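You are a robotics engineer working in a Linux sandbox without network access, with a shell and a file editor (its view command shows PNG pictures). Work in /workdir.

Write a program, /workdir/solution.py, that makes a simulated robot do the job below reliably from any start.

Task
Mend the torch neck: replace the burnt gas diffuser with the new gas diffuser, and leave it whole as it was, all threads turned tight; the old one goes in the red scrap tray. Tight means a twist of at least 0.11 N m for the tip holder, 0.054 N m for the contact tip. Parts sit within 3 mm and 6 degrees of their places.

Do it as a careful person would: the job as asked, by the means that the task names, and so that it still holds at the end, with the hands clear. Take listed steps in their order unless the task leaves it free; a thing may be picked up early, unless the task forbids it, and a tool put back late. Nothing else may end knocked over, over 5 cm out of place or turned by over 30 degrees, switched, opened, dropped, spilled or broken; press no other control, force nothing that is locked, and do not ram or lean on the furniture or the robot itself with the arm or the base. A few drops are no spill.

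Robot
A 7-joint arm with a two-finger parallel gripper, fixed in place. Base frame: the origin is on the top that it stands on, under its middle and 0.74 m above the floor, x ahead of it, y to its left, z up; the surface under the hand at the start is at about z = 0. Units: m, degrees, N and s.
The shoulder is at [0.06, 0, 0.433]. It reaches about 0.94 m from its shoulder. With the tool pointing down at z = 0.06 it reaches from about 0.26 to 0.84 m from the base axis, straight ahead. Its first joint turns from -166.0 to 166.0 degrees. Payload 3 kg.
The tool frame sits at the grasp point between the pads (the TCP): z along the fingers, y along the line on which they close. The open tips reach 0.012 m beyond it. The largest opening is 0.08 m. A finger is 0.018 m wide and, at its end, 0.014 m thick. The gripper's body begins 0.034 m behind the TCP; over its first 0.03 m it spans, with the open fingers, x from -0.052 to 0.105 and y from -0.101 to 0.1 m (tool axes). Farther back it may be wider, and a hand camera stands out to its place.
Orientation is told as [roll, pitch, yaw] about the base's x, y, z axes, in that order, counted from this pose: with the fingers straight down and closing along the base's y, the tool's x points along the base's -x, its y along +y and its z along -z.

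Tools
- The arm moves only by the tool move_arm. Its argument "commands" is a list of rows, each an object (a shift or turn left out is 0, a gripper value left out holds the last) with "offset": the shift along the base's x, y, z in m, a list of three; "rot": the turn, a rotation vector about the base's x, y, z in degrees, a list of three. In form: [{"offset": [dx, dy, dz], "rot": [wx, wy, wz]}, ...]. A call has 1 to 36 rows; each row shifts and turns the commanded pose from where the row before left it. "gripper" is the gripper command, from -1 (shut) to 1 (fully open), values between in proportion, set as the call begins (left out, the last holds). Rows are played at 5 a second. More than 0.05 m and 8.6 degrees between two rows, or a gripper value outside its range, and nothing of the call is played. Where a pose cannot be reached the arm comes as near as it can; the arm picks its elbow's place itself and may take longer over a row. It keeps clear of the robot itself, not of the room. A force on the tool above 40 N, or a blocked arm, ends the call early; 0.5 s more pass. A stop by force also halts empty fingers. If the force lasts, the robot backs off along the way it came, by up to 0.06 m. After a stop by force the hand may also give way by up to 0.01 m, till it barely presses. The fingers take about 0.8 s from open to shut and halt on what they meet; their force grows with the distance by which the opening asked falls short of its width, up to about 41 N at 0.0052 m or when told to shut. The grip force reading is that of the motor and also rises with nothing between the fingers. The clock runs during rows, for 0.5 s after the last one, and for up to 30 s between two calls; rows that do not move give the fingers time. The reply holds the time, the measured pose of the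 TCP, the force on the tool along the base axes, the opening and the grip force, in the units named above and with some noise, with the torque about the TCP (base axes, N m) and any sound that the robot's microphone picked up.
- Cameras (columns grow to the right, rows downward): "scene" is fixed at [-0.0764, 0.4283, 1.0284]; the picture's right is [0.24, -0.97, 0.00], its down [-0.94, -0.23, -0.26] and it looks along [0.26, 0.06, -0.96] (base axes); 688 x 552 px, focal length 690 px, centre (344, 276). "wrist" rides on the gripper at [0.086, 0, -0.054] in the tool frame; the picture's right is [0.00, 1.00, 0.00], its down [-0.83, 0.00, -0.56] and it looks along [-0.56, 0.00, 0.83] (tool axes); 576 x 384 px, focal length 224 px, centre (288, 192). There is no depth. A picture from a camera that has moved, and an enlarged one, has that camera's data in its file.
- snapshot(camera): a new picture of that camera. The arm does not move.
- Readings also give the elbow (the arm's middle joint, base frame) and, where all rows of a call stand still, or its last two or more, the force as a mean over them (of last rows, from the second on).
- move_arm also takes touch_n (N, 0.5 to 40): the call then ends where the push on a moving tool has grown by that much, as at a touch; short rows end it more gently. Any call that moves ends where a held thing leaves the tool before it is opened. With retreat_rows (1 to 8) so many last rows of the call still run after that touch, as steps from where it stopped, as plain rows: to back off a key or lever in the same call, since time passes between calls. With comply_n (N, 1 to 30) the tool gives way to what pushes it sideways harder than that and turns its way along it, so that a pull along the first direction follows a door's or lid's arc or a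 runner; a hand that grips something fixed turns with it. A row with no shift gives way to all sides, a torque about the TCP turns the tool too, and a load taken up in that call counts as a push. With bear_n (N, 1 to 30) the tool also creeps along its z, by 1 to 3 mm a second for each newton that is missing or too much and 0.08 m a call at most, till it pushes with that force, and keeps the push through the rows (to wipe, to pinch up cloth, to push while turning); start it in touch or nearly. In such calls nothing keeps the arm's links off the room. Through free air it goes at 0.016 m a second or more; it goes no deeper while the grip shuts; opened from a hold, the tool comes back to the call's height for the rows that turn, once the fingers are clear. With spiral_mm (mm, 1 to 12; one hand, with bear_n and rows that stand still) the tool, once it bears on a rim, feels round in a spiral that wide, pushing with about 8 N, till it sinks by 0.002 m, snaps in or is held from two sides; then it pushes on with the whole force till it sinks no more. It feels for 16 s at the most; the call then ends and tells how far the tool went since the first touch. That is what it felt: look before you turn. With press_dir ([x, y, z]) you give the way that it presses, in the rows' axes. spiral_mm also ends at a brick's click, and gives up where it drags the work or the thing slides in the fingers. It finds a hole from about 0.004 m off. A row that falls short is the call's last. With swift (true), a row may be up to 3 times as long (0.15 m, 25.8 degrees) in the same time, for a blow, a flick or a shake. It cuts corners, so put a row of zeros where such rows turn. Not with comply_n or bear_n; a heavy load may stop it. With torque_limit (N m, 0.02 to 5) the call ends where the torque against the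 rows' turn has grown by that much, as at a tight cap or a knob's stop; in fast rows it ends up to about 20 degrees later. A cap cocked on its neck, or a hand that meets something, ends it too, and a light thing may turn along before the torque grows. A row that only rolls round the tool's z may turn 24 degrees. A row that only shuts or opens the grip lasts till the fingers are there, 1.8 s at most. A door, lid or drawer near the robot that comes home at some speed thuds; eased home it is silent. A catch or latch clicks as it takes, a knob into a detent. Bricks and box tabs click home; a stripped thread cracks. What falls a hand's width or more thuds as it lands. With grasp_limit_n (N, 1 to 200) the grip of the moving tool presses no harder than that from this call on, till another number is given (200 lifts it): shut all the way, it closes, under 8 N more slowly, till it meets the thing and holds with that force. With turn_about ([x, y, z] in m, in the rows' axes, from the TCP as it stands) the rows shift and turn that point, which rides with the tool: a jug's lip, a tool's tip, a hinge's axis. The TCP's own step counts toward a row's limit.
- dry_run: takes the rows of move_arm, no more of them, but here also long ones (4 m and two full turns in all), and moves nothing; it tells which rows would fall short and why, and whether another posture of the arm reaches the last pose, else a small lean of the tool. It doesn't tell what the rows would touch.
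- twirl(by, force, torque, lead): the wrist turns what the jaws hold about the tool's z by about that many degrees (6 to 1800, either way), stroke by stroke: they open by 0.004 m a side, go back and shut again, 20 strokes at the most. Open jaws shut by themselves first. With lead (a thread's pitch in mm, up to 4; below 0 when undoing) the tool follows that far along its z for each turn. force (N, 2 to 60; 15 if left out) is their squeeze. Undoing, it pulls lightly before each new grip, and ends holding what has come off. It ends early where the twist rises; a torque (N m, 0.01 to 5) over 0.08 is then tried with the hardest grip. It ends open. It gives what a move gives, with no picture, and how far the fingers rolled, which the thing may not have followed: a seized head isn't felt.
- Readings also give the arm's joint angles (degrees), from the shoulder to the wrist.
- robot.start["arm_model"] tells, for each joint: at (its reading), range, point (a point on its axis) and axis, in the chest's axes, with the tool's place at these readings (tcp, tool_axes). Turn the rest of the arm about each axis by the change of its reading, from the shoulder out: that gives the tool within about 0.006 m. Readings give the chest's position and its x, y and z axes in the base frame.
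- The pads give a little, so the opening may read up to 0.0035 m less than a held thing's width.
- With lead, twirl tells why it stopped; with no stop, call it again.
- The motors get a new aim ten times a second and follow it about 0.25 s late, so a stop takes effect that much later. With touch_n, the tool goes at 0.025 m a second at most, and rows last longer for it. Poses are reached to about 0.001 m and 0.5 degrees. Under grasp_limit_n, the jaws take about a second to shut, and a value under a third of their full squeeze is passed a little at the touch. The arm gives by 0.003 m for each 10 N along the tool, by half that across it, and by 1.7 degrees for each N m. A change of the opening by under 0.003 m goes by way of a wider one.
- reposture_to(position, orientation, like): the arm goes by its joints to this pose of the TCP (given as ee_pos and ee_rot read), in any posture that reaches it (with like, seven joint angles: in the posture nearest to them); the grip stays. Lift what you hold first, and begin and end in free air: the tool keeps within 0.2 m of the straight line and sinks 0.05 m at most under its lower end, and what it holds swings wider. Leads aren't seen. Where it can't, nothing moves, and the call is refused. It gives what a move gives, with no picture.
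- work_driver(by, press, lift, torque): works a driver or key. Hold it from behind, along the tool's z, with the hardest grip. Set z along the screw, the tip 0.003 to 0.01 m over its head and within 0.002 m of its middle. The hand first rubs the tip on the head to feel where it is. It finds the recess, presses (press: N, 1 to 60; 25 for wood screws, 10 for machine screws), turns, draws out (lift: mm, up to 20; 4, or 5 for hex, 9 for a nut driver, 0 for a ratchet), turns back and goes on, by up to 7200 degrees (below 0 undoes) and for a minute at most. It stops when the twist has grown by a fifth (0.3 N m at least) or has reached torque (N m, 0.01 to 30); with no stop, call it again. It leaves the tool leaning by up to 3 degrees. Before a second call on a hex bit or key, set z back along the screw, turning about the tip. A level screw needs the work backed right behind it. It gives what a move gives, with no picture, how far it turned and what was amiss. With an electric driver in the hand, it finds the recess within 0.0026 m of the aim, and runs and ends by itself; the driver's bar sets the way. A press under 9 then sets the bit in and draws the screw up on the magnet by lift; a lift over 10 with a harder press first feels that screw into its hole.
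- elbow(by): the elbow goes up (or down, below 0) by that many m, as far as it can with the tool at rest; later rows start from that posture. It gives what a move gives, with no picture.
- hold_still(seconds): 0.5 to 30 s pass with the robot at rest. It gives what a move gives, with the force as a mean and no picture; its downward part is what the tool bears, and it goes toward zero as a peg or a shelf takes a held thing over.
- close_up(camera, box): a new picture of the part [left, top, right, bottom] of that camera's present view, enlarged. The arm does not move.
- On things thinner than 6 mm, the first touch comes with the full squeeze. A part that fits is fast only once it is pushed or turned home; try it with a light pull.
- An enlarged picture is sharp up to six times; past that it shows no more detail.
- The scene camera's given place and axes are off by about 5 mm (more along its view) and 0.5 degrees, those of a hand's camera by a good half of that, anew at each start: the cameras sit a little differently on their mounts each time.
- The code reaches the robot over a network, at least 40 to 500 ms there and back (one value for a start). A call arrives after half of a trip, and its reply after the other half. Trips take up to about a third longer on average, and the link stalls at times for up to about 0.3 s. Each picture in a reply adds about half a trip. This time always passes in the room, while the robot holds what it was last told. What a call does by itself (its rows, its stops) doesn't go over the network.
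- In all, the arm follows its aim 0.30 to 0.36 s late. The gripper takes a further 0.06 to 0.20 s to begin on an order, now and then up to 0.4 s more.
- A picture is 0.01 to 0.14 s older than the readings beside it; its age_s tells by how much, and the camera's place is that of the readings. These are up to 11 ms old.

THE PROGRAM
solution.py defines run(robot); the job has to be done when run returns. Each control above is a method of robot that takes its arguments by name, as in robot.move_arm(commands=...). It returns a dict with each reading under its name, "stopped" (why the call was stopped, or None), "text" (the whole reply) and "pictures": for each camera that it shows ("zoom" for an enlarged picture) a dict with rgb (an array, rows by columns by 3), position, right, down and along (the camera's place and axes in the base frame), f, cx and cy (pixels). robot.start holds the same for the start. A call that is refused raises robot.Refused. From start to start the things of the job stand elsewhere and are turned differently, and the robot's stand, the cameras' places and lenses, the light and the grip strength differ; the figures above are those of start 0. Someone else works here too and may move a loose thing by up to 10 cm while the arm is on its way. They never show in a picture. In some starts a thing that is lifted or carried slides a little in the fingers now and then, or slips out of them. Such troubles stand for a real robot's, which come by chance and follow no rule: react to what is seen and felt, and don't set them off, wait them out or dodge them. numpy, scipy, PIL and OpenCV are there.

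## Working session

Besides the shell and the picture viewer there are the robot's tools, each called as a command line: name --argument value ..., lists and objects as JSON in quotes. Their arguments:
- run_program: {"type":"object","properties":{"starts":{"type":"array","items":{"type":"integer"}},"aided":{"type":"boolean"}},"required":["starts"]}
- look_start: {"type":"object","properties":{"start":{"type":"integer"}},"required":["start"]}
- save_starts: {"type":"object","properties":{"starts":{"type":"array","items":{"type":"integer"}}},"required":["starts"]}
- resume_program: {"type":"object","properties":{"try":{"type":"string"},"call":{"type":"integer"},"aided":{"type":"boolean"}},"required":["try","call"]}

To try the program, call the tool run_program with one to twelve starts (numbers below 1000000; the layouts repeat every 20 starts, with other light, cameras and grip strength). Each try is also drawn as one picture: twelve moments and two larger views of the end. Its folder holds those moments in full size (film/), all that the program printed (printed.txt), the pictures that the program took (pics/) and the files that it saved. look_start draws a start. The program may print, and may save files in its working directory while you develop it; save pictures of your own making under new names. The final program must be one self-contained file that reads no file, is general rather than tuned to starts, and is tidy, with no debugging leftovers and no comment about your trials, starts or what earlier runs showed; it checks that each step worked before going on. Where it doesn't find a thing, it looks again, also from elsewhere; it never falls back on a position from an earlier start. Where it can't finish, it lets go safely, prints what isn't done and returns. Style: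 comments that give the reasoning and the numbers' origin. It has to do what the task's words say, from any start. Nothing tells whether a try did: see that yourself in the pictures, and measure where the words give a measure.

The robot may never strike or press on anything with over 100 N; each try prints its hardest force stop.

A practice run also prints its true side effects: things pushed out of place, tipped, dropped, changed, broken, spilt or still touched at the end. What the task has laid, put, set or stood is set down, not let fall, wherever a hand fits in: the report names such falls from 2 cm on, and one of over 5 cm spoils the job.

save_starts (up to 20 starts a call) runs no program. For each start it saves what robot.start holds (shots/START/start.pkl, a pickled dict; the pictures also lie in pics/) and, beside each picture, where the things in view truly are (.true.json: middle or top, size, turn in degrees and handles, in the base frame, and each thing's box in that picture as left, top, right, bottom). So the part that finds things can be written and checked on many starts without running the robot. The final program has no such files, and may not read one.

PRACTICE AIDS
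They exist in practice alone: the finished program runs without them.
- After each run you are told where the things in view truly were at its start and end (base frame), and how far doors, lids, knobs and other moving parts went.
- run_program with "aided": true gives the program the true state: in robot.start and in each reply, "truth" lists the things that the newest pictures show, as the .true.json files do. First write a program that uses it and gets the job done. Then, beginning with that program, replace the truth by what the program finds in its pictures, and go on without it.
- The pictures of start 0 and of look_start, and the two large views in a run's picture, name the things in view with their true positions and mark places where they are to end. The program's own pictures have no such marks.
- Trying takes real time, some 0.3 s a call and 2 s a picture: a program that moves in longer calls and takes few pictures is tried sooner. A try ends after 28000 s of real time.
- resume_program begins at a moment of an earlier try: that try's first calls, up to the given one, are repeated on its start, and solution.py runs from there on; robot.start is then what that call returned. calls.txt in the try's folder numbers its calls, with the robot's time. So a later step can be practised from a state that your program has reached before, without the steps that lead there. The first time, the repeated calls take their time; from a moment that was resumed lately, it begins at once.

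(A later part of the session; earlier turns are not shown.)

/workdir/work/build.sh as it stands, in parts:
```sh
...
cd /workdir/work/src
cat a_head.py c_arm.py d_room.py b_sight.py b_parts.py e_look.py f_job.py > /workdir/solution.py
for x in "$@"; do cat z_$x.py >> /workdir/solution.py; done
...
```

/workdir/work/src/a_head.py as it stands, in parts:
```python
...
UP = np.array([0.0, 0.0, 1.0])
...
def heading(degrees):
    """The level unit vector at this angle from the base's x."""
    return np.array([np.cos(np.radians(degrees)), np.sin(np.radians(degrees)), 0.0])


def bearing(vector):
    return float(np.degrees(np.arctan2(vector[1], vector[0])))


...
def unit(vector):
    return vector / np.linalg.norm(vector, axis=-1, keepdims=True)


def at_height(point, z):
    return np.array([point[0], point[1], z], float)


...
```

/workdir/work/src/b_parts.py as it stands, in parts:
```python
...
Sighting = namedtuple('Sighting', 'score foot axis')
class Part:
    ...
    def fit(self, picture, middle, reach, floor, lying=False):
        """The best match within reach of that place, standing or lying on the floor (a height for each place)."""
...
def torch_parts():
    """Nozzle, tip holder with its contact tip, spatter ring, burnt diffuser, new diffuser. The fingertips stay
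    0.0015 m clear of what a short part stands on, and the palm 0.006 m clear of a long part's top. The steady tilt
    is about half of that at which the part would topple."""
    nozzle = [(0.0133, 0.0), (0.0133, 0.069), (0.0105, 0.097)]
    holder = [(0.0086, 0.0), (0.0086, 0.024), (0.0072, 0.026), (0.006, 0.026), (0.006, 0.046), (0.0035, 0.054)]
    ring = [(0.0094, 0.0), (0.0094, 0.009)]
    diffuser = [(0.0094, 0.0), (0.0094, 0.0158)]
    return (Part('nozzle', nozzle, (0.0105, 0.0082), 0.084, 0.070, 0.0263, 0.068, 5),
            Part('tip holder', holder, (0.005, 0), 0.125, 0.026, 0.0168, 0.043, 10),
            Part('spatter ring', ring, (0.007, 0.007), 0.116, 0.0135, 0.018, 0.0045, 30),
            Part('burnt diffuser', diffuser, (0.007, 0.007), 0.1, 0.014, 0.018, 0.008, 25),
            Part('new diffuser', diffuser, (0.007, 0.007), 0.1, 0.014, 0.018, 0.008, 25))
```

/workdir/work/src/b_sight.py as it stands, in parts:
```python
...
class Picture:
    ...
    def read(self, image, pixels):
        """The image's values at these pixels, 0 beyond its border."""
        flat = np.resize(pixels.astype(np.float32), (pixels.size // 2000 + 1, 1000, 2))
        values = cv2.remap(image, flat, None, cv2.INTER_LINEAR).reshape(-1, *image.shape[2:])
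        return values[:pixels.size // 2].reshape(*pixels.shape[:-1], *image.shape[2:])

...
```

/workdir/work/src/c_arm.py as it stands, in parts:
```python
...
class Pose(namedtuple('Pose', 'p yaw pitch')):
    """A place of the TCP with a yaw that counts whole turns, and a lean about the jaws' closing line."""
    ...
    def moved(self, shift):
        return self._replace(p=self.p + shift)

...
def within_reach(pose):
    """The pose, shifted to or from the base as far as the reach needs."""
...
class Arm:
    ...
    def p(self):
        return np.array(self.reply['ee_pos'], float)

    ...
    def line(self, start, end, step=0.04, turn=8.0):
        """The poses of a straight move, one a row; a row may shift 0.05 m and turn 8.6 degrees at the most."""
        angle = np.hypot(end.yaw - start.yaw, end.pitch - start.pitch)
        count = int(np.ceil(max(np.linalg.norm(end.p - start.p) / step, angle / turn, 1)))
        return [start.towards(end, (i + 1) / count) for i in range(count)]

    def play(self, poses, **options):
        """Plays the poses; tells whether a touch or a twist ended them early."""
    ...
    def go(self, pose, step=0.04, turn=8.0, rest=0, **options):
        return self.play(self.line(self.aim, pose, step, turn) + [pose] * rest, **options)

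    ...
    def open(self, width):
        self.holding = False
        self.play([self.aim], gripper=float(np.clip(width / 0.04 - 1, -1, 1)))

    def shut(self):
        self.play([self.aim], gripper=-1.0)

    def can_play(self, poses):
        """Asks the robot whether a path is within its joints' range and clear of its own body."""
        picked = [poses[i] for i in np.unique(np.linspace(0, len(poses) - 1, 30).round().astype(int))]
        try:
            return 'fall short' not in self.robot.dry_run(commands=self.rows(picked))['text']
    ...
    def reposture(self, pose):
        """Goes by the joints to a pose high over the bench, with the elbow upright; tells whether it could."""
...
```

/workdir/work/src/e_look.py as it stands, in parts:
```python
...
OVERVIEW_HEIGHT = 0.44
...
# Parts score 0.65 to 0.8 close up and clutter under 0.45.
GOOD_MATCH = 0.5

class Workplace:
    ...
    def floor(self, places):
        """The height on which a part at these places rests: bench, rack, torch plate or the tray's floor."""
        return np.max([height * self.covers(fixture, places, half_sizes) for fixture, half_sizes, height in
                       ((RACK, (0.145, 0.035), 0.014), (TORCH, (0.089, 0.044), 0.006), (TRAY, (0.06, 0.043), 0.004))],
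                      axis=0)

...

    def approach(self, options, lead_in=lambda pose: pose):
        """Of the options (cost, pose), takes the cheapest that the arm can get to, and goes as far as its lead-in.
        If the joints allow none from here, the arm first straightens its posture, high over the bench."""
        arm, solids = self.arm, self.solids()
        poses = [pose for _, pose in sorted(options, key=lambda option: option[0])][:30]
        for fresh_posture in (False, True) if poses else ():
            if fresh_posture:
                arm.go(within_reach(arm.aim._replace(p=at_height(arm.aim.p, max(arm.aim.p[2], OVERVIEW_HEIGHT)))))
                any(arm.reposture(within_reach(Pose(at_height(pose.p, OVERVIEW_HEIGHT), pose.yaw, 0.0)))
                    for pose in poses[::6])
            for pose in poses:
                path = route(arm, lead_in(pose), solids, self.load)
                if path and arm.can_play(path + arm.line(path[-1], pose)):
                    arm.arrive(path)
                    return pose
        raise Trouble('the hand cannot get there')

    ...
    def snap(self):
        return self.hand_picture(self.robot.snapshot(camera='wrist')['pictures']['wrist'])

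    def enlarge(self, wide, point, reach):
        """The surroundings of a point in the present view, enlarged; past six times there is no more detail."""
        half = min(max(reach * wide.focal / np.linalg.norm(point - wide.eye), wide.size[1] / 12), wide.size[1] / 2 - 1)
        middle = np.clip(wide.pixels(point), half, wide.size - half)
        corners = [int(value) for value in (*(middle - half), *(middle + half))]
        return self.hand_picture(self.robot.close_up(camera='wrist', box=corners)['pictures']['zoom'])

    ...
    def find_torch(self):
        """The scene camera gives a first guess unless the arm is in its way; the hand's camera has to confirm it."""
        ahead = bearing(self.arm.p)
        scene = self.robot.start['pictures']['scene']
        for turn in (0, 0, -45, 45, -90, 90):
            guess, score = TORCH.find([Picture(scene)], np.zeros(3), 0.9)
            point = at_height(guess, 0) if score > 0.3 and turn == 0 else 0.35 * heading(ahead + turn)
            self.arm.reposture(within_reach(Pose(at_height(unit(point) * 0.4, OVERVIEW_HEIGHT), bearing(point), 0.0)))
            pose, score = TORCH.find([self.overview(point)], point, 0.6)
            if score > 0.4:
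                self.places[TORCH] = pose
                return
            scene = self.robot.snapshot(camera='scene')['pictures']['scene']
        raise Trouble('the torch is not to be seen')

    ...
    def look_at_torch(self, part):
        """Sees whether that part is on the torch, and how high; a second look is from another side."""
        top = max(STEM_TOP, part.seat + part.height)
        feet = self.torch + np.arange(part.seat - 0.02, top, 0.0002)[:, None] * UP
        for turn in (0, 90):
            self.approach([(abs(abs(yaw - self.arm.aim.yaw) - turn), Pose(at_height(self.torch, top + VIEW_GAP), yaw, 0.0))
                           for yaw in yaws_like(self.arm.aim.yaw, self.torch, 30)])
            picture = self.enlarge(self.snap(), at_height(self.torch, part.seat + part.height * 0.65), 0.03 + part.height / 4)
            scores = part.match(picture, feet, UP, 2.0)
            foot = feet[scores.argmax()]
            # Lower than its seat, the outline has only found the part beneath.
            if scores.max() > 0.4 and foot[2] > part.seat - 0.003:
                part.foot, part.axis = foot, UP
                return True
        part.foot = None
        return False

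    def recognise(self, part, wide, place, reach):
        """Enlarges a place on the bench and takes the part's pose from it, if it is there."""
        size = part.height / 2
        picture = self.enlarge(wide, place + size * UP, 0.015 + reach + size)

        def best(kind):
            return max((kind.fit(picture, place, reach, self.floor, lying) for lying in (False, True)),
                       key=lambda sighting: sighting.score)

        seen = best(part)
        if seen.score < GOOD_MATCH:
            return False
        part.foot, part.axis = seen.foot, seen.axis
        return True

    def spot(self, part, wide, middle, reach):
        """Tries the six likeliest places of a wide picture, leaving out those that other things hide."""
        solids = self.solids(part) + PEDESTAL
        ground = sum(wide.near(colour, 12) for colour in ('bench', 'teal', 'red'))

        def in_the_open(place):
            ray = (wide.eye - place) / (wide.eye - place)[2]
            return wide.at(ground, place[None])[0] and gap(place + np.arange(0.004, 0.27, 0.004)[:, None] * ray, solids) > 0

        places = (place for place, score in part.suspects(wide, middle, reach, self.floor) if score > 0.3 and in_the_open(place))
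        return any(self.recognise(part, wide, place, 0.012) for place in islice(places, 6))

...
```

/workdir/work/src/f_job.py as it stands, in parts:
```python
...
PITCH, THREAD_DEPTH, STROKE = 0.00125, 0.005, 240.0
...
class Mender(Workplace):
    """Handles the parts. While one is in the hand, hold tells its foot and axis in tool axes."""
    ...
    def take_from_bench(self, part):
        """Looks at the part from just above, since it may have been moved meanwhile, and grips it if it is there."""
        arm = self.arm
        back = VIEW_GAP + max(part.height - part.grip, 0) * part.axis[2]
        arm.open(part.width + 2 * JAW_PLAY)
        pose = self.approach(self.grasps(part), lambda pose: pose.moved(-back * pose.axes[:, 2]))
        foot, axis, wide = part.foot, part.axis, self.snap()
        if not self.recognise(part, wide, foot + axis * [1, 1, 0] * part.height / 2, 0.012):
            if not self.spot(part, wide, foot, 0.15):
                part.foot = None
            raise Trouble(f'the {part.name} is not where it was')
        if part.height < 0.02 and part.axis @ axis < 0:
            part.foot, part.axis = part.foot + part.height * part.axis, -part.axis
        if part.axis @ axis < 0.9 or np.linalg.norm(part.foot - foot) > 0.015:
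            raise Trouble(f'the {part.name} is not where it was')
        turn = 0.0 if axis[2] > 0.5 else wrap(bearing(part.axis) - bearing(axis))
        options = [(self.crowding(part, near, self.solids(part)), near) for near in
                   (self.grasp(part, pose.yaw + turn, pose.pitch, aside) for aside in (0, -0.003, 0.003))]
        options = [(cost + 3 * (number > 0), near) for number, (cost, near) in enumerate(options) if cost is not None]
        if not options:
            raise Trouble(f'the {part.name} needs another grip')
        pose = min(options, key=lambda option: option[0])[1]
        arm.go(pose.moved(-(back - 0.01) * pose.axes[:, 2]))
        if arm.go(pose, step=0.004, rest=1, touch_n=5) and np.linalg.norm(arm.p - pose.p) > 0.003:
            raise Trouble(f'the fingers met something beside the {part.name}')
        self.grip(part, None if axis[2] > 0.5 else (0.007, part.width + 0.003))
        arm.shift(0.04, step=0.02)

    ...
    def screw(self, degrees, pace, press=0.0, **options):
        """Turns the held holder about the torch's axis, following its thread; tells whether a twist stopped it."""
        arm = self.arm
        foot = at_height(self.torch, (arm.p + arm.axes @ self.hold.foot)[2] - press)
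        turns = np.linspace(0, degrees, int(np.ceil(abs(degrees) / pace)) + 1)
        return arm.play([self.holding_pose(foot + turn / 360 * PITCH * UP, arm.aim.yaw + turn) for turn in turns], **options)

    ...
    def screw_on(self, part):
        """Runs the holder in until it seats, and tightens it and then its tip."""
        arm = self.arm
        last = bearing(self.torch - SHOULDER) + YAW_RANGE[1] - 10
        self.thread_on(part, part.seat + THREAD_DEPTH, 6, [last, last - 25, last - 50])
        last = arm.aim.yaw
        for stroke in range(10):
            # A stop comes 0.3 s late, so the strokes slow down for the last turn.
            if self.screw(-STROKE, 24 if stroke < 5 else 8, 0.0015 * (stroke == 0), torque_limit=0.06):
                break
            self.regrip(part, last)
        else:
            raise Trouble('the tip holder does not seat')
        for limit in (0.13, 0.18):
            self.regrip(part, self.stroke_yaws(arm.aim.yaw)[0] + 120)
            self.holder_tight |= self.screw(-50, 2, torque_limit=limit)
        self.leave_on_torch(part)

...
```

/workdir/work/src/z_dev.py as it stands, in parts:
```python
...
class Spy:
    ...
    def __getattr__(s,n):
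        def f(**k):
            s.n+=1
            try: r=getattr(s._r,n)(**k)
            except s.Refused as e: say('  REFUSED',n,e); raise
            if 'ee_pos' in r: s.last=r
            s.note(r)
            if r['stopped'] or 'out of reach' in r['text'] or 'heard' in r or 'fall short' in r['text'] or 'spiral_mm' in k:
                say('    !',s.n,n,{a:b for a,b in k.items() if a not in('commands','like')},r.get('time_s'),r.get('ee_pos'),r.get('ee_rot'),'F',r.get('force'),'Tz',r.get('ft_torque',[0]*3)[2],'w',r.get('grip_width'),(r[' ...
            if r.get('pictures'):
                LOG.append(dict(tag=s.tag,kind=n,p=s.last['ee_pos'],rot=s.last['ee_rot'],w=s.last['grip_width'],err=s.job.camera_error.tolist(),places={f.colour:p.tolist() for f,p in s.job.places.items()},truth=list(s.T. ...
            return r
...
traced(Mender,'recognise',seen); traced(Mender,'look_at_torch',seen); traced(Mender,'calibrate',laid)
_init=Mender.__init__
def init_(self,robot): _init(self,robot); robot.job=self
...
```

```bash
cd /workdir/work; python3 - <<'E'
import re
def sub(f,a,b,n=1):
    s=open('src/'+f).read(); assert s.count(a)>=1,(f,a); open('src/'+f,'w').write(s.replace(a,b,n))
sub('b_parts.py',"[(0.0086, 0.0), (0.0086, 0.024), (0.0072, 0.026), (0.006, 0.026), (0.006, 0.046), (0.0035, 0.054)]","[(0.0086, 0.0), (0.0086, 0.023), (0.0058, 0.026), (0.0058, 0.047), (0.003, 0.0532)]")
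sub('b_parts.py',"ring = [(0.0094, 0.0), (0.0094, 0.009)]","ring = [(0.0095, 0.0), (0.0095, 0.0086), (0.0088, 0.0092)]")
sub('b_parts.py',"ring, (0.007, 0.007)","ring, (0.0072, 0.0072)")
sub('e_look.py',"""            self.arm.reposture(within_reach(Pose(at_height(unit(point) * 0.4, OVERVIEW_HEIGHT), bearing(point), 0.0)))
""","""            self.straighten(point, bearing(point))
""")
sub('e_look.py','''    def approach(self''','''    def straighten(self, point, yaw):
        """Brings the hand high up on the way to that point, with the elbow upright. Beside the robot's post the
        joints find no way; then the hand first goes in steps towards the goal, as straight as the post allows."""
        arm = self.arm
        goal = within_reach(Pose(at_height(unit(at_height(point, 0)) * 0.4, OVERVIEW_HEIGHT), yaw, 0.0))
        arm.go(within_reach(arm.aim._replace(p=at_height(arm.aim.p, max(arm.aim.p[2], OVERVIEW_HEIGHT)))))
        for _ in range(5):
            if arm.reposture(goal):
                return
            steps = (arm.line(arm.aim, arm.aim.moved(0.1 * heading(bearing(goal.p - arm.p) + turn)))
                     for turn in (0, 30, -30, 60, -60))
            arm.play(next(filter(arm.can_play, steps), []))

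    def approach(self''')
sub('e_look.py',"""                arm.go(within_reach(arm.aim._replace(p=at_height(arm.aim.p, max(arm.aim.p[2], OVERVIEW_HEIGHT)))))
                any(arm.reposture(within_reach(Pose(at_height(pose.p, OVERVIEW_HEIGHT), pose.yaw, 0.0)))
                    for pose in poses[::6])
""","""                self.straighten(poses[0].p, bearing(poses[0].p))
""")
sub('e_look.py','''    def recognise(self, part, wide, place, reach):
        """Enlarges a place on the bench and takes the part's pose from it, if it is there."""
        size = part.height / 2
        picture = self.enlarge(wide, place + size * UP, 0.015 + reach + size)

        def best(kind):
            return max((kind.fit(picture, place, reach, self.floor, lying) for lying in (False, True)),
                       key=lambda sighting: sighting.score)

        seen = best(part)
        if seen.score < GOOD_MATCH:
            return False
        part.foot, part.axis = seen.foot, seen.axis
        return True
''','''    def recognise(self, part, wide, places):
        """Enlarges these places on the bench in turn, until the part is seen for sure, and takes its pose from the
        best match; tells whether there was a good one."""
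        best = Sighting(GOOD_MATCH, None, UP)
        for place in places:
            picture = self.enlarge(wide, place + part.height / 2 * UP, 0.027 + part.height / 2)
            for lying in (False, True):
                best = max(best, part.fit(picture, place, 0.012, self.floor, lying), key=lambda seen: seen.score)
            if best.score > SURE_MATCH:
                break
        _, part.foot, part.axis = best
        return part.foot is not None
''')
sub('e_look.py',"return any(self.recognise(part, wide, place, 0.012) for place in islice(places, 6))","return self.recognise(part, wide, islice(places, 6))")
sub('e_look.py',"GOOD_MATCH = 0.5","GOOD_MATCH, SURE_MATCH = 0.5, 0.65")
sub('f_job.py',"""        if not self.recognise(part, wide, foot + axis * [1, 1, 0] * part.height / 2, 0.012):
            if not self.spot(part, wide, foot, 0.15):
                part.foot = None
""","""        if not self.recognise(part, wide, [foot + axis * [1, 1, 0] * part.height / 2]):
            self.spot(part, wide, foot, 0.15)
""")
sub('f_job.py',"""        part.foot = None
        self.recognise(part, self.snap(), at_height(place, self.floor(place[None])[0]), 0.012)""","""        self.recognise(part, self.snap(), [at_height(place, self.floor(place[None])[0])])""")
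sub('f_job.py',"""            # A stop comes 0.3 s late, so the strokes slow down for the last turn.
            if self.screw(-STROKE, 24 if stroke < 5 else 8, 0.0015 * (stroke == 0), torque_limit=0.06):
                break
""","""            # The thread takes with a jolt, and the seat is six strokes in. A stop comes 0.3 s late: slow down for it.
            if stroke < 5:
                self.screw(-STROKE, 24, 0.0015 * (stroke == 0))
            elif self.screw(-STROKE, 8, torque_limit=0.06):
                break
""")
sub('c_arm.py',"""    def shut(self):
        self.play([self.aim], gripper=-1.0)
""","""    def shut(self):
        \"\"\"Jaws that meet a fixed part may jolt the tool into a force stop; they are then told once more.\"\"\"
        try:
            self.play([self.aim], gripper=-1.0)
        except Trouble:
            self.play([self.aim], gripper=-1.0)
""")
s=open('src/z_dev.py').read()
s=s.replace("_init=Mender.__init__","""_app=Mender.approach
def app_(self,*a,**k):
    r=_app(self,*a,**k)
    if self.hold:
        spy=self.robot; old=spy.tag; spy.tag='inhand:'+spy.part.name; spy.hold=[x.tolist() for x in self.hold]
        spy.close_up(camera='wrist',box=[168,70,408,384]); spy.tag=old
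    return r
Mender.approach=app_
_init=Mender.__init__""").replace("truth=list(s.T.values())","hold=s.__dict__.get('hold'),truth=list(s.T.values())")
open('src/z_dev.py','w').write(s)
E
./build.sh dev; cat build.sh
```

```text
1324 /workdir/solution.py
#!/bin/bash
cd /workdir/work/src
cat a_head.py c_arm.py d_room.py b_sight.py b_parts.py e_look.py f_job.py > /workdir/solution.py
for x in "$@"; do cat z_$x.py >> /workdir/solution.py; done
python -c "import ast;ast.parse(open('/workdir/solution.py').read())" && wc -l /workdir/solution.py
python -m pyflakes /workdir/solution.py 2>/dev/null | head
```

run_program --starts '[1,2,3,4,5,6,8,9,10,11,12,14]' --aided true

```text
start 1: the program ran to its end; ended at 579 s after 283 calls; force stops 0; side effects: none; picture: runs/025_start1/film.png
truly, at the start (base frame, m): new gas diffuser middle [0.34, 0.217, 0.008], turned -54.0 degrees; contact tip middle [0.24, 0.5, 0.161], turned -90.0 degrees; gas nozzle middle [0.24, 0.5, 0.133], turned -90.0 degrees; red scrap tray top [0.162, 0.722, 0.004], turned -75.0 degrees
truly, at the end (base frame, m): contact tip middle [0.24, 0.5, 0.161], turned -14.0 degrees; gas nozzle middle [0.239, 0.499, 0.133], turned -92.0 degrees; burnt gas diffuser middle [0.161, 0.724, 0.012], turned -70.0 degrees; red scrap tray top [0.162, 0.722, 0.004], turned -75.0 degrees; scrap tray middle [0.162, 0.722, 0.015], turned -75.0 degrees; leaflet middle [0.601, 0.631, 0.133], turned -97.0 degrees
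new diffuser: the new diffuser is not where it was
done

start 2: the program crashed; ended at 401 s after 226 calls; force stops 0; side effects: none; picture: runs/025_start2/film.png
truly, at the start (base frame, m): new gas diffuser middle [0.817, 0.187, 0.022], turned -7.0 degrees; gas nozzle middle [0.55, 0.19, 0.133], turned 0.0 degrees; red scrap tray top [0.38, 0.278, 0.004], turned 39.0 degrees
truly, at the end (base frame, m): new gas diffuser middle [0.817, 0.187, 0.022], turned -7.0 degrees; spatter ring middle [0.43, -0.092, 0.005], turned -23.0 degrees; tip holder middle [0.707, -0.01, 0.013], turned -129.0 degrees; contact tip middle [0.707, -0.01, 0.036], turned -129.0 degrees; gas nozzle middle [0.55, 0.031, 0.049], turned 0.0 degrees; burnt gas diffuser middle [0.38, 0.279, 0.012], turned 143.0 degrees; red scrap tray top [0.38, 0.278, 0.004], turned 39.0 degrees
new diffuser: the new diffuser is not where it was
new diffuser: the new diffuser is not where it was
new diffuser: the new diffuser is not where it was
new diffuser: the new diffuser is not where it was
new diffuser: the new diffuser is not where it was
new diffuser: the new diffuser is not where it was
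new diffuser: the hand cannot get there
new diffuser: the hand cannot get there
new diffuser: the hand cannot get there
new diffuser: the hand cannot get there
Traceback (most recent call last):
  File "solution.py", line 1324, in run
    _run(Spy(robot))
    ~~~~^^^^^^^^^^^^
  File "solution.py", line 1241, in run
    Mender(robot).mend()
    ~~~~~~~~~~~~~~~~~~^^
  File "solution.py", line 1233, in mend
    self.bring(part, self.fit, self.seated)
    ~~~~~~~~~~^^^^^^^^^^^^^^^^^^^^^^^^^^^^^
  File "solution.py", line 1211, in bring
    raise Trouble(f'the {part.name} could not be handled')
<run_path>.Trouble: the new diffuser could not be handled

start 3: the program ran to its end; ended at 670 s after 324 calls; force stops 0; side effects: none; picture: runs/025_start3/film.png
truly, at the start (base frame, m): new gas diffuser middle [0.26, 0.357, 0.008], turned -111.0 degrees; contact tip middle [0.19, 0.45, 0.161], turned -90.0 degrees; gas nozzle middle [0.19, 0.45, 0.133], turned -90.0 degrees; red scrap tray top [0.249, 0.681, 0.004], turned -55.0 degrees
truly, at the end (base frame, m): contact tip middle [0.19, 0.45, 0.161], turned 167.0 degrees; gas nozzle middle [0.19, 0.451, 0.133], turned -91.0 degrees; burnt gas diffuser middle [0.248, 0.679, 0.012], turned -118.0 degrees; red scrap tray top [0.249, 0.681, 0.004], turned -55.0 degrees; scrap tray middle [0.249, 0.681, 0.015], turned -55.0 degrees; leaflet middle [0.572, 0.421, 0.133], turned -94.0 degrees
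nozzle: it slipped out of the fingers
done

start 4: the program ran to its end; ended at 527 s after 255 calls; force stops 0; side effects: none; picture: runs/025_start4/film.png
truly, at the start (base frame, m): new gas diffuser middle [0.184, 0.366, 0.008], turned -53.0 degrees; contact tip middle [0.24, 0.5, 0.161], turned -90.0 degrees; gas nozzle middle [0.24, 0.5, 0.133], turned -90.0 degrees; red scrap tray top [0.138, 0.629, 0.004], turned -97.0 degrees
truly, at the end (base frame, m): contact tip middle [0.24, 0.5, 0.161], turned -14.0 degrees; gas nozzle middle [0.24, 0.5, 0.133], turned -97.0 degrees; burnt gas diffuser middle [0.141, 0.626, 0.012], turned 48.0 degrees; red scrap tray top [0.138, 0.629, 0.004], turned -97.0 degrees; scrap tray middle [0.138, 0.629, 0.015], turned -97.0 degrees; leaflet middle [0.566, 0.553, 0.133], turned -72.0 degrees
nozzle: it slipped out of the fingers
done

start 5: the program ran to its end; ended at 512 s after 263 calls; force stops 1, the hardest at 40 N; side effects: none; picture: runs/025_start5/film.png
truly, at the start (base frame, m): new gas diffuser middle [0.347, 0.147, 0.008], turned -20.0 degrees; contact tip middle [0.24, 0.4, 0.161], turned -90.0 degrees; gas nozzle middle [0.24, 0.4, 0.133], turned -90.0 degrees; red scrap tray top [0.15, 0.565, 0.004], turned -119.0 degrees; scrap tray middle [0.15, 0.565, 0.015], turned -119.0 degrees
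truly, at the end (base frame, m): contact tip middle [0.24, 0.4, 0.161], turned 163.0 degrees; gas nozzle middle [0.24, 0.4, 0.133], turned -90.0 degrees; burnt gas diffuser middle [0.148, 0.564, 0.012], turned 29.0 degrees; red scrap tray top [0.15, 0.565, 0.004], turned -119.0 degrees; leaflet middle [0.448, 0.533, 0.133], turned -94.0 degrees; scrap tray middle [0.15, 0.565, 0.015], turned -119.0 degrees
new diffuser: the new diffuser is not where it was
new diffuser: the new diffuser is not where it was
done

start 6: the program ran to its end; ended at 537 s after 241 calls; force stops 2, the hardest at 40 N; side effects: none; picture: runs/025_start6/film.png
truly, at the start (base frame, m): new gas diffuser middle [0.098, 0.32, 0.008], turned 176.0 degrees; gas nozzle middle [0.19, 0.4, 0.133], turned -90.0 degrees; red scrap tray top [0.226, 0.663, 0.004], turned -91.0 degrees; scrap tray middle [0.226, 0.663, 0.015], turned -91.0 degrees
truly, at the end (base frame, m): contact tip middle [0.19, 0.4, 0.161], turned 133.0 degrees; gas nozzle middle [0.19, 0.401, 0.133], turned -90.0 degrees; burnt gas diffuser middle [0.225, 0.662, 0.012], turned -92.0 degrees; red scrap tray top [0.227, 0.662, 0.004], turned -91.0 degrees; leaflet middle [0.409, 0.531, 0.133], turned -96.0 degrees; scrap tray middle [0.227, 0.662, 0.015], turned -91.0 degrees
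done

start 8: the program crashed; ended at 34 s after 98 calls; force stops 0; side effects: none; picture: runs/025_start8/film.png
truly, at the start (base frame, m): new gas diffuser middle [0.0, 0.455, 0.008], turned 132.0 degrees; contact tip middle [0.09, 0.55, 0.161], turned -90.0 degrees; gas nozzle middle [0.09, 0.55, 0.133], turned -90.0 degrees; red scrap tray top [-0.007, 0.809, 0.004], turned -73.0 degrees
truly, at the end (base frame, m): new gas diffuser middle [0.0, 0.455, 0.008], turned 132.0 degrees; contact tip middle [0.09, 0.55, 0.161], turned -90.0 degrees; gas nozzle middle [0.09, 0.55, 0.133], turned -90.0 degrees; red scrap tray top [-0.007, 0.809, 0.004], turned -73.0 degrees
Traceback (most recent call last):
  File "solution.py", line 1324, in run
    _run(Spy(robot))
    ~~~~^^^^^^^^^^^^
  File "solution.py", line 1241, in run
    Mender(robot).mend()
    ~~~~~~~~~~~~~~~~~~^^
  File "solution.py", line 1227, in mend
    self.survey()
    ~~~~~~~~~~~^^
  File "solution.py", line 757, in survey
    self.find_torch()
    ~~~~~~~~~~~~~~~^^
  File "solution.py", line 1285, in f
    try: r=inner(self,*a,**k)
           ~~~~~^^^^^^^^^^^^^
  File "solution.py", line 748, in find_torch
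    pose, score = TORCH.find([self.overview(point)], point, 0.6)
                              ~~~~~~~~~~~~~^^^^^^^
  File "solution.py", line 731, in overview
    self.approach(options)
    ~~~~~~~~~~~~~^^^^^^^^^
  File "solution.py", line 1313, in app_
    r=_app(self,*a,**k)
  File "solution.py", line 698, in approach
    raise Trouble('the hand cannot get there')
<run_path>.Trouble: the hand cannot get there

start 9: the program crashed; ended at 343 s after 173 calls; force stops 1, the hardest at 40 N; side effects: none; picture: runs/025_start9/film.png
truly, at the start (base frame, m): new gas diffuser middle [0.103, -0.236, 0.008], turned -95.0 degrees; contact tip middle [0.5, -0.24, 0.161], turned 180.0 degrees; gas nozzle middle [0.5, -0.24, 0.133], turned 180.0 degrees; red scrap tray top [0.755, -0.219, 0.004], turned -170.0 degrees
truly, at the end (base frame, m): new gas diffuser middle [0.103, -0.236, 0.008], turned -95.0 degrees; spatter ring middle [0.299, -0.361, 0.005], turned 160.0 degrees; tip holder middle [0.66, -0.081, 0.013], turned 62.0 degrees; contact tip middle [0.66, -0.081, 0.036], turned 62.0 degrees; gas nozzle middle [0.504, -0.079, 0.049], turned -180.0 degrees; burnt gas diffuser middle [0.755, -0.225, 0.012], turned 119.0 degrees; red scrap tray top [0.755, -0.219, 0.004], turned -170.0 degrees
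new diffuser: the new diffuser is not where it was
new diffuser: the new diffuser is not where it was
new diffuser: the hand cannot get there
new diffuser: the hand cannot get there
new diffuser: the hand cannot get there
new diffuser: the hand cannot get there
new diffuser: the hand cannot get there
new diffuser: the hand cannot get there
new diffuser: the hand cannot get there
new diffuser: the hand cannot get there
Traceback (most recent call last):
  File "solution.py", line 1324, in run
    _run(Spy(robot))
    ~~~~^^^^^^^^^^^^
  File "solution.py", line 1241, in run
    Mender(robot).mend()
    ~~~~~~~~~~~~~~~~~~^^
  File "solution.py", line 1233, in mend
    self.bring(part, self.fit, self.seated)
    ~~~~~~~~~~^^^^^^^^^^^^^^^^^^^^^^^^^^^^^
  File "solution.py", line 1211, in bring
    raise Trouble(f'the {part.name} could not be handled')
<run_path>.Trouble: the new diffuser could not be handled

start 10: the program crashed; ended at 285 s after 164 calls; force stops 0; side effects: none; picture: runs/025_start10/film.png
truly, at the start (base frame, m): new gas diffuser middle [0.804, 0.232, 0.022], turned -51.0 degrees; gas nozzle middle [0.5, 0.24, 0.133], turned 0.0 degrees; red scrap tray top [0.24, 0.282, 0.004], turned -13.0 degrees
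truly, at the end (base frame, m): new gas diffuser middle [0.804, 0.232, 0.022], turned -51.0 degrees; spatter ring middle [0.42, -0.04, 0.005], turned -20.0 degrees; tip holder middle [0.66, 0.061, 0.013], turned -140.0 degrees; contact tip middle [0.66, 0.061, 0.036], turned -140.0 degrees; gas nozzle middle [0.5, 0.079, 0.049], turned 0.0 degrees; burnt gas diffuser middle [0.242, 0.283, 0.012], turned 20.0 degrees; red scrap tray top [0.24, 0.282, 0.004], turned -13.0 degrees; leaflet middle [0.567, 0.482, 0.133], turned -7.0 degrees
new diffuser: the new diffuser is not where it was
new diffuser: the hand cannot get there
new diffuser: the hand cannot get there
new diffuser: the hand cannot get there
new diffuser: the hand cannot get there
new diffuser: the hand cannot get there
new diffuser: the hand cannot get there
new diffuser: the hand cannot get there
new diffuser: the hand cannot get there
new diffuser: the hand cannot get there
Traceback (most recent call last):
  File "solution.py", line 1324, in run
    _run(Spy(robot))
    ~~~~^^^^^^^^^^^^
  File "solution.py", line 1241, in run
    Mender(robot).mend()
    ~~~~~~~~~~~~~~~~~~^^
  File "solution.py", line 1233, in mend
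    self.bring(part, self.fit, self.seated)
    ~~~~~~~~~~^^^^^^^^^^^^^^^^^^^^^^^^^^^^^
  File "solution.py", line 1211, in bring
    raise Trouble(f'the {part.name} could not be handled')
<run_path>.Trouble: the new diffuser could not be handled

start 11: the program crashed; ended at 316 s after 166 calls; force stops 1, the hardest at 40 N; side effects: none; picture: runs/025_start11/film.png
truly, at the start (base frame, m): new gas diffuser middle [0.204, 0.309, 0.022], turned 162.0 degrees; contact tip middle [0.19, 0.45, 0.161], turned -90.0 degrees; gas nozzle middle [0.19, 0.45, 0.133], turned -90.0 degrees; red scrap tray top [0.17, 0.692, 0.004], turned -81.0 degrees
truly, at the end (base frame, m): new gas diffuser middle [0.204, 0.309, 0.022], turned 162.0 degrees; spatter ring middle [0.351, 0.23, 0.005], turned -110.0 degrees; tip holder middle [0.028, 0.609, 0.013], turned 150.0 degrees; contact tip middle [0.028, 0.609, 0.036], turned 150.0 degrees; gas nozzle middle [0.032, 0.451, 0.049], turned -90.0 degrees; burnt gas diffuser middle [0.171, 0.691, 0.012], turned -71.0 degrees; red scrap tray top [0.17, 0.692, 0.004], turned -81.0 degrees
new diffuser: the new diffuser is not where it was
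new diffuser: the hand cannot get there
new diffuser: the hand cannot get there
new diffuser: the hand cannot get there
new diffuser: the hand cannot get there
new diffuser: the hand cannot get there
new diffuser: the hand cannot get there
new diffuser: the hand cannot get there
new diffuser: the hand cannot get there
new diffuser: the hand cannot get there
Traceback (most recent call last):
  File "solution.py", line 1324, in run
    _run(Spy(robot))
    ~~~~^^^^^^^^^^^^
  File "solution.py", line 1241, in run
    Mender(robot).mend()
    ~~~~~~~~~~~~~~~~~~^^
  File "solution.py", line 1233, in mend
    self.bring(part, self.fit, self.seated)
    ~~~~~~~~~~^^^^^^^^^^^^^^^^^^^^^^^^^^^^^
  File "solution.py", line 1211, in bring
    raise Trouble(f'the {part.name} could not be handled')
<run_path>.Trouble: the new diffuser could not be handled

start 12: the program ran to its end; ended at 565 s after 242 calls; force stops 2, the hardest at 40 N; side effects: none; picture: runs/025_start12/film.png
truly, at the start (base frame, m): new gas diffuser middle [0.316, 0.31, 0.008], turned 99.0 degrees; contact tip middle [0.24, 0.45, 0.161], turned -90.0 degrees; gas nozzle middle [0.24, 0.45, 0.133], turned -90.0 degrees; red scrap tray top [0.174, 0.666, 0.004], turned -96.0 degrees; leaflet middle [0.508, 0.494, 0.133], turned -110.0 degrees
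truly, at the end (base frame, m): contact tip middle [0.24, 0.45, 0.161], turned 174.0 degrees; gas nozzle middle [0.24, 0.451, 0.133], turned -90.0 degrees; burnt gas diffuser middle [0.176, 0.664, 0.012], turned -90.0 degrees; red scrap tray top [0.174, 0.666, 0.004], turned -96.0 degrees; leaflet middle [0.508, 0.494, 0.133], turned -110.0 degrees; scrap tray middle [0.174, 0.666, 0.015], turned -96.0 degrees
spatter ring: it slipped out of the fingers
done

start 14: the program ran to its end; ended at 580 s after 301 calls; force stops 1, the hardest at 40 N; side effects: none; picture: runs/025_start14/film.png
truly, at the start (base frame, m): new gas diffuser middle [0.287, 0.358, 0.008], turned -121.0 degrees; contact tip middle [0.19, 0.55, 0.161], turned -90.0 degrees; gas nozzle middle [0.19, 0.55, 0.133], turned -90.0 degrees; red scrap tray top [0.196, 0.803, 0.004], turned -69.0 degrees
truly, at the end (base frame, m): contact tip middle [0.19, 0.55, 0.161], turned -11.0 degrees; gas nozzle middle [0.19, 0.55, 0.133], turned -90.0 degrees; burnt gas diffuser middle [0.205, 0.788, 0.012], turned -67.0 degrees; red scrap tray top [0.196, 0.803, 0.004], turned -69.0 degrees; leaflet middle [0.44, 0.578, 0.133], turned -85.0 degrees; scrap tray middle [0.196, 0.803, 0.015], turned -69.0 degrees
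new diffuser: the new diffuser is not where it was
tip holder: the tip holder does not go on
done
```

```bash
cd /workdir; cat > work/tr.sh <<'E'
#!/bin/bash
# compact trace
sed -e 's/stopped in row \([0-9]*\): the force on the tool changed by as much as was ask/row \1 touch/' -e 's/stopped in row \([0-9]*\): the torque grew by the amount asked.*/row \1 twist/' -e "s/the force on the tool passed its limit at 40 N.*/FORCE40/" -e 's/ move_arm//' -e 's/None None None F None Tz 0 w None//' "$1/trace.txt" | cut -c1-230
E
chmod +x work/tr.sh; for s in 2 9 10 11; do echo "== $s"; work/tr.sh runs/025_start$s | grep -E "camera|new diff|dry_run|REFUSED|FORCE40" | awk '!s[$0]++' | head -24; done
```

```text
== 2
     camera [-0.0143  0.0599 -1.9975] {'teal': [0.5493, 0.1892, 180.1115], 'red': [0.3797, 0.2794, 39.4416], 'tan': [0.781, 0.1911, -0.2263], 'white': [0.5588, 0.3887, 0.6662]} [('gas nozzle', [0.55, 0.19, 0.133], 0.0), ('red scra
[23 t=46.0] search:new diffuser
     seen new diffuser True [0.7343 0.1533 0.0234] [-0.0084  1.      0.    ] err [-82.7 -25.7   1.4] scores [0.23, 0.54, 0.24, 0.62, 0.25, 0.52, 0.22, 0.55, 0.22, 0.41, 0.21, 0.29] 
[124 t=246.2] take_from_bench:new diffuser
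     seen new diffuser False None  err None scores [0.16, 0.28] ([0.817, 0.187, 0.022], 0)
     seen new diffuser False None  err None scores [0.18, 0.43] ([0.817, 0.187, 0.022], 0)
   TROUBLE in take_from_bench the new diffuser is not where it was
[132 t=260.7] search:new diffuser
     seen new diffuser True [0.7129 0.1696 0.0234] [-0.0087 -1.      0.    ] err [-104.1  -25.4    1.4] scores [0.32, 0.38, 0.27, 0.59, 0.24, 0.63, 0.24, 0.53, 0.28, 0.61, 0.23, 0.62] 
[141 t=264.0] take_from_bench:new diffuser
     seen new diffuser False None  err None scores [0.15, 0.31] ([0.817, 0.187, 0.022], 0)
     seen new diffuser False None  err None scores [] ([0.817, 0.187, 0.022], 0)
[148 t=284.6] search:new diffuser
     seen new diffuser True [0.7104 0.1532 0.0234] [0.0126 0.9999 0.    ] err [-106.5  -25.8    1.4] scores [0.26, 0.64, 0.25, 0.6, 0.22, 0.52, 0.27, 0.62, 0.29, 0.63, 0.24, 0.59] 
[157 t=288.0] take_from_bench:new diffuser
     seen new diffuser False None  err None scores [0.22, 0.4] ([0.817, 0.187, 0.022], 0)
     seen new diffuser False None  err None scores [0.26, 0.49, 0.18, 0.37] ([0.817, 0.187, 0.022], 0)
[166 t=308.6] search:new diffuser
     seen new diffuser True [0.7101 0.1708 0.0234] [-0.0116 -0.9999  0.    ] err [-107.   -24.2    1.4] scores [0.26, 0.61, 0.32, 0.41, 0.23, 0.58, 0.25, 0.54, 0.24, 0.58, 0.22, 0.59] 
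[175 t=312.4] take_from_bench:new diffuser
     seen new diffuser False None  err None scores [0.16, 0.32] ([0.817, 0.187, 0.022], 0)
[182 t=332.1] search:new diffuser
     seen new diffuser True [0.7105 0.1536 0.0234] [0.0157 0.9999 0.    ] err [-106.4  -25.4    1.4] scores [0.26, 0.66] 
[186 t=335.5] take_from_bench:new diffuser
== 9
     camera [-0.7247  0.269   1.0315] {'teal': [0.4993, -0.2401, 0.1483], 'red': [0.7549, -0.2233, 9.2322], 'tan': [0.268, -0.2445, 359.6059], 'white': [0.6364, -0.4366, 162.2016]} [('gas nozzle', [0.5, -0.24, 0.133], 180.0), ('re
[23 t=44.8] search:new diffuser
     seen new diffuser True [ 0.3148 -0.2041  0.0234] [ 0.0085 -1.      0.    ] err [211.9  23.9  15.4] scores [0.23, 0.57, 0.28, 0.52, 0.26, 0.62, 0.24, 0.59, 0.24, 0.38, 0.22, 0.41] 
    ! 60 {'gripper': -1.0} 115.2 [0.4997, -0.2405, 0.1541] [0.0, 0.0, -90.0] F [1.5, 0.2, 2.6] Tz 0.06 w 0.015 stopped in row 1: FORCE40
    ! 93 dry_run {}    ['would fall short: row 9 (row 9: joint 1, 7 at its end (1 is at the shoulder); short by 0.026 m and 0.0 degrees; another posture of the arm reaches the last pose)']
    ! 100 dry_run {}    ['would fall short: row 4, 5, 6, 7, 8, 9 (row 4: joint 1, 7 at its end (1 is at the shoulder); short by 0.011 m and 0.0 degrees; another posture of the arm reaches the last pose)']
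[125 t=239.0] take_from_bench:new diffuser
     seen new diffuser False None  err None scores [0.19, 0.45] ([0.103, -0.236, 0.008], 0)
     seen new diffuser False None  err None scores [0.16, 0.36, 0.16, 0.42] ([0.103, -0.236, 0.008], 0)
   TROUBLE in take_from_bench the new diffuser is not where it was
[134 t=256.3] search:new diffuser
     seen new diffuser True [ 0.2221 -0.2239  0.0234] [0.0154 0.9999 0.    ] err [119.2  20.1  15.4] scores [0.28, 0.61, 0.19, 0.55, 0.22, 0.56, 0.26, 0.67] 
[141 t=259.8] take_from_bench:new diffuser
     seen new diffuser False None  err None scores [0.15, 0.41] ([0.103, -0.236, 0.008], 0)
     seen new diffuser True [ 0.1037 -0.2351  0.    ]  err [0.7 0.9 0. ] scores [0.59, 0.37] 
[149 t=276.4] take_from_bench:new diffuser
[152 t=285.1] take_from_bench:new diffuser
[155 t=293.4] take_from_bench:new diffuser
[158 t=302.4] take_from_bench:new diffuser
[161 t=311.0] take_from_bench:new diffuser
[164 t=319.4] take_from_bench:new diffuser
[167 t=327.6] take_from_bench:new diffuser
[170 t=335.2] take_from_bench:new diffuser
== 10
     camera [-4.1759 -2.7561  1.6524] {'teal': [0.5, 0.2409, 180.3067], 'red': [0.2416, 0.2841, 166.4983], 'tan': [0.7322, 0.245, 179.5125], 'white': [0.5546, 0.3898, -7.7138]} [('gas nozzle', [0.5, 0.24, 0.133], 0.0), ('red scrap
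[23 t=46.0] search:new diffuser
     seen new diffuser True [0.6841 0.2074 0.0234] [-0.0504  0.9987  0.    ] err [-120.3  -16.6    1.4] scores [0.22, 0.54, 0.21, 0.53, 0.26, 0.51, 0.22, 0.63, 0.26, 0.39, 0.22, 0.39] 
[128 t=233.0] take_from_bench:new diffuser
     seen new diffuser False None  err None scores [0.22, 0.4] ([0.804, 0.232, 0.022], 0)
     seen new diffuser True [0.6524 0.0675 0.0094] [ 0.977  -0.2131 -0.    ] err [-143.8 -166.2  -12.6] scores [0.34, 0.52, 0.22, 0.47] 
   TROUBLE in take_from_bench the new diffuser is not where it was
[137 t=247.4] take_from_bench:new diffuser
[140 t=251.7] take_from_bench:new diffuser
[143 t=255.8] take_from_bench:new diffuser
[146 t=260.1] take_from_bench:new diffuser
[149 t=264.3] take_from_bench:new diffuser
[152 t=268.6] take_from_bench:new diffuser
[155 t=272.7] take_from_bench:new diffuser
[158 t=276.9] take_from_bench:new diffuser
[161 t=281.0] take_from_bench:new diffuser
== 11
     camera [ 3.0941  2.9734 -6.386 ] {'teal': [0.1895, 0.4499, 90.3326], 'red': [0.1705, 0.692, 100.0216], 'tan': [0.1918, 0.2182, 89.3231], 'white': [0.3673, 0.5686, 263.2857]} [('gas nozzle', [0.19, 0.45, 0.133], -90.0), ('red 
[23 t=46.1] search:new diffuser
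     seen new diffuser True [0.1563 0.266  0.0234] [0.9996 0.0269 0.    ] err [-39.7 -42.8   1.4] scores [0.25, 0.58, 0.29, 0.51, 0.26, 0.53, 0.24, 0.63, 0.19, 0.42, 0.24, 0.41] 
    ! 68 {'gripper': -1.0} 139.5 [0.1898, 0.45, 0.1559] [0.0, 0.3, 0.2] F [0.3, -0.3, 0.1] Tz -0.03 w 0.015 stopped in row 1: FORCE40
[125 t=246.0] take_from_bench:new diffuser
     seen new diffuser False None  err None scores [0.22, 0.45] ([0.204, 0.309, 0.022], 0)
     seen new diffuser False None  err None scores [0.16, 0.34] ([0.204, 0.309, 0.022], 0)
   TROUBLE in take_from_bench the new diffuser is not where it was
[134 t=266.0] search:new diffuser
     seen new diffuser True [0.1547 0.1723 0.0234] [ 0.9999 -0.0124  0.    ] err [ -41.3 -136.8    1.4] scores [0.21, 0.58, 0.24, 0.66] 
[139 t=269.7] take_from_bench:new diffuser
[142 t=278.9] take_from_bench:new diffuser
[145 t=283.5] take_from_bench:new diffuser
[148 t=287.9] take_from_bench:new diffuser
[151 t=292.6] take_from_bench:new diffuser
[154 t=297.1] take_from_bench:new diffuser
[157 t=301.6] take_from_bench:new diffuser
[160 t=306.0] take_from_bench:new diffuser
[163 t=310.9] take_from_bench:new diffuser
```

```bash
cd /workdir; work/tr.sh runs/025_start8 | grep -v dry_run | head -30;  work/tr.sh runs/025_start8 | grep dry_run | head -3; for s in 5 6 9 11 12 14; do echo "== $s"; work/tr.sh runs/025_start$s | grep -B2 "FORCE40"; done; grep -h "SLID" runs/025*/trace.txt
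```

```text
[0 t=0.0] find_torch
  REFUSED reposture_to it found no way there; nothing moved
  REFUSED reposture_to it found no way there; nothing moved
  REFUSED reposture_to it found no way there; nothing moved
  REFUSED reposture_to it found no way there; nothing moved
  REFUSED reposture_to it found no way there; nothing moved
  REFUSED reposture_to it found no way there; nothing moved
  REFUSED reposture_to it found no way there; nothing moved
  REFUSED reposture_to it found no way there; nothing moved
  REFUSED reposture_to it found no way there; nothing moved
  REFUSED reposture_to it found no way there; nothing moved
   TROUBLE in find_torch the hand cannot get there
    ! 6 dry_run {}    ["would fall short: row 3 (row 3: the arm would meet the robot's body; short by 0.031 m and 0.0 degrees; another posture of the arm reaches the last pose)"]
    ! 7 dry_run {}    ["would fall short: row 3 (row 3: the arm would meet the robot's body; short by 0.033 m and 0.0 degrees; another posture of the arm reaches the last pose)"]
    ! 11 dry_run {}    ["would fall short: row 1, 2, 3 (row 1: the arm would meet the robot's body; short by 0.025 m and 0.0 degrees; another posture of the arm reaches the last pose)"]
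== 5
[47 t=84.2] take_from_torch:tip holder
[52 t=98.2] unscrew:tip holder
    ! 64 {'gripper': -1.0} 126.9 [0.2389, 0.3999, 0.1552] [-0.1, 0.3, 0.5] F [0.9, 0.3, 0.4] Tz 0.0 w 0.0149 stopped in row 1: FORCE40
== 6
[42 t=90.5] take_from_torch:tip holder
[47 t=106.2] unscrew:tip holder
    ! 77 {'gripper': -1.0} 170.9 [0.1894, 0.3999, 0.1574] [0.2, 0.2, 0.6] F [0.7, -0.6, -0.3] Tz -0.02 w 0.0148 stopped in row 1: FORCE40
--
    ! 175 {'touch_n': 6} 390.1 [0.1888, 0.3979, 0.1559] [0.1, 0.1, -127.8] F [1.2, -1.1, 1.3] Tz -0.01 w 0.0158 row 18 touch  []
     inhand tip holder [-0.  -0.2  1. ] tilt 0 w 0.016 403.4
    ! 183 {'gripper': -1.0} 409.8 [0.1907, 0.4007, 0.1562] [0.2, -0.1, -128.0] F [0.7, -0.7, 1.4] Tz -0.05 w 0.0149 stopped in row 1: FORCE40
== 9
[47 t=81.5] take_from_torch:tip holder
[52 t=96.2] unscrew:tip holder
    ! 60 {'gripper': -1.0} 115.2 [0.4997, -0.2405, 0.1541] [0.0, 0.0, -90.0] F [1.5, 0.2, 2.6] Tz 0.06 w 0.015 stopped in row 1: FORCE40
== 11
[47 t=87.5] take_from_torch:tip holder
[52 t=102.7] unscrew:tip holder
    ! 68 {'gripper': -1.0} 139.5 [0.1898, 0.45, 0.1559] [0.0, 0.3, 0.2] F [0.3, -0.3, 0.1] Tz -0.03 w 0.015 stopped in row 1: FORCE40
== 12
     seen nozzle True [0.0802 0.4501 0.    ]  err [ 0.2  1.1 -0.5] scores [0.73, 0.27] 
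[42 t=91.8] take_from_torch:tip holder
    ! 47 {'gripper': -1.0} 108.6 [0.2396, 0.4499, 0.1524] [0.2, 0.0, 0.2] F [0.2, -1.6, 0.5] Tz -0.02 w 0.015 stopped in row 1: FORCE40
[48 t=109.9] unscrew:tip holder
    ! 60 {'gripper': -1.0} 139.8 [0.2398, 0.4498, 0.1552] [-0.3, 0.0, 0.0] F [0.1, -0.4, 0.3] Tz -0.02 w 0.0147 stopped in row 1: FORCE40
== 14
[47 t=86.3] take_from_torch:tip holder
[52 t=100.7] unscrew:tip holder
    ! 60 {'gripper': -1.0} 117.5 [0.1904, 0.5498, 0.1541] [0.2, 0.2, 0.3] F [-0.7, 0.0, -0.2] Tz 0.01 w 0.0149 stopped in row 1: FORCE40
   SLID tip holder [2.  0.2 2.4] tilt 0 w 0.0148 384.5
   SLID tip holder [ 0.6  0.5 27.5] tilt 1 w 0.0102 171.6
   SLID tip holder [-1.5  0.1 27.9] tilt 2 w 0.0104 177.2
   SLID spatter ring [ 1.1 -0.2  2.2] tilt 1 w 0.018 194.8
   SLID tip holder [ 2.1 -0.2  1.5] tilt 1 w 0.0152 322.1
   SLID nozzle [-5.5  1.2 25.4] tilt 12 w 0.0234 438.3
   SLID nozzle [-20.6  -0.3  17.9] tilt 40 w 0.0231 445.5
   SLID nozzle [-14.   -0.4  22.4] tilt 29 w 0.023 455.0
   SLID nozzle [-0.8  1.7 27.1] tilt 5 w 0.0227 460.6
   SLID nozzle [-4.8  0.9 26.8] tilt 10 w 0.0226 470.4
   SLID nozzle [ 0.9 -0.2  1.8] tilt 4 w 0.026 72.7
   SLID nozzle [ 1.3 -1.6 26.8] tilt 3 w 0.0228 76.7
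```

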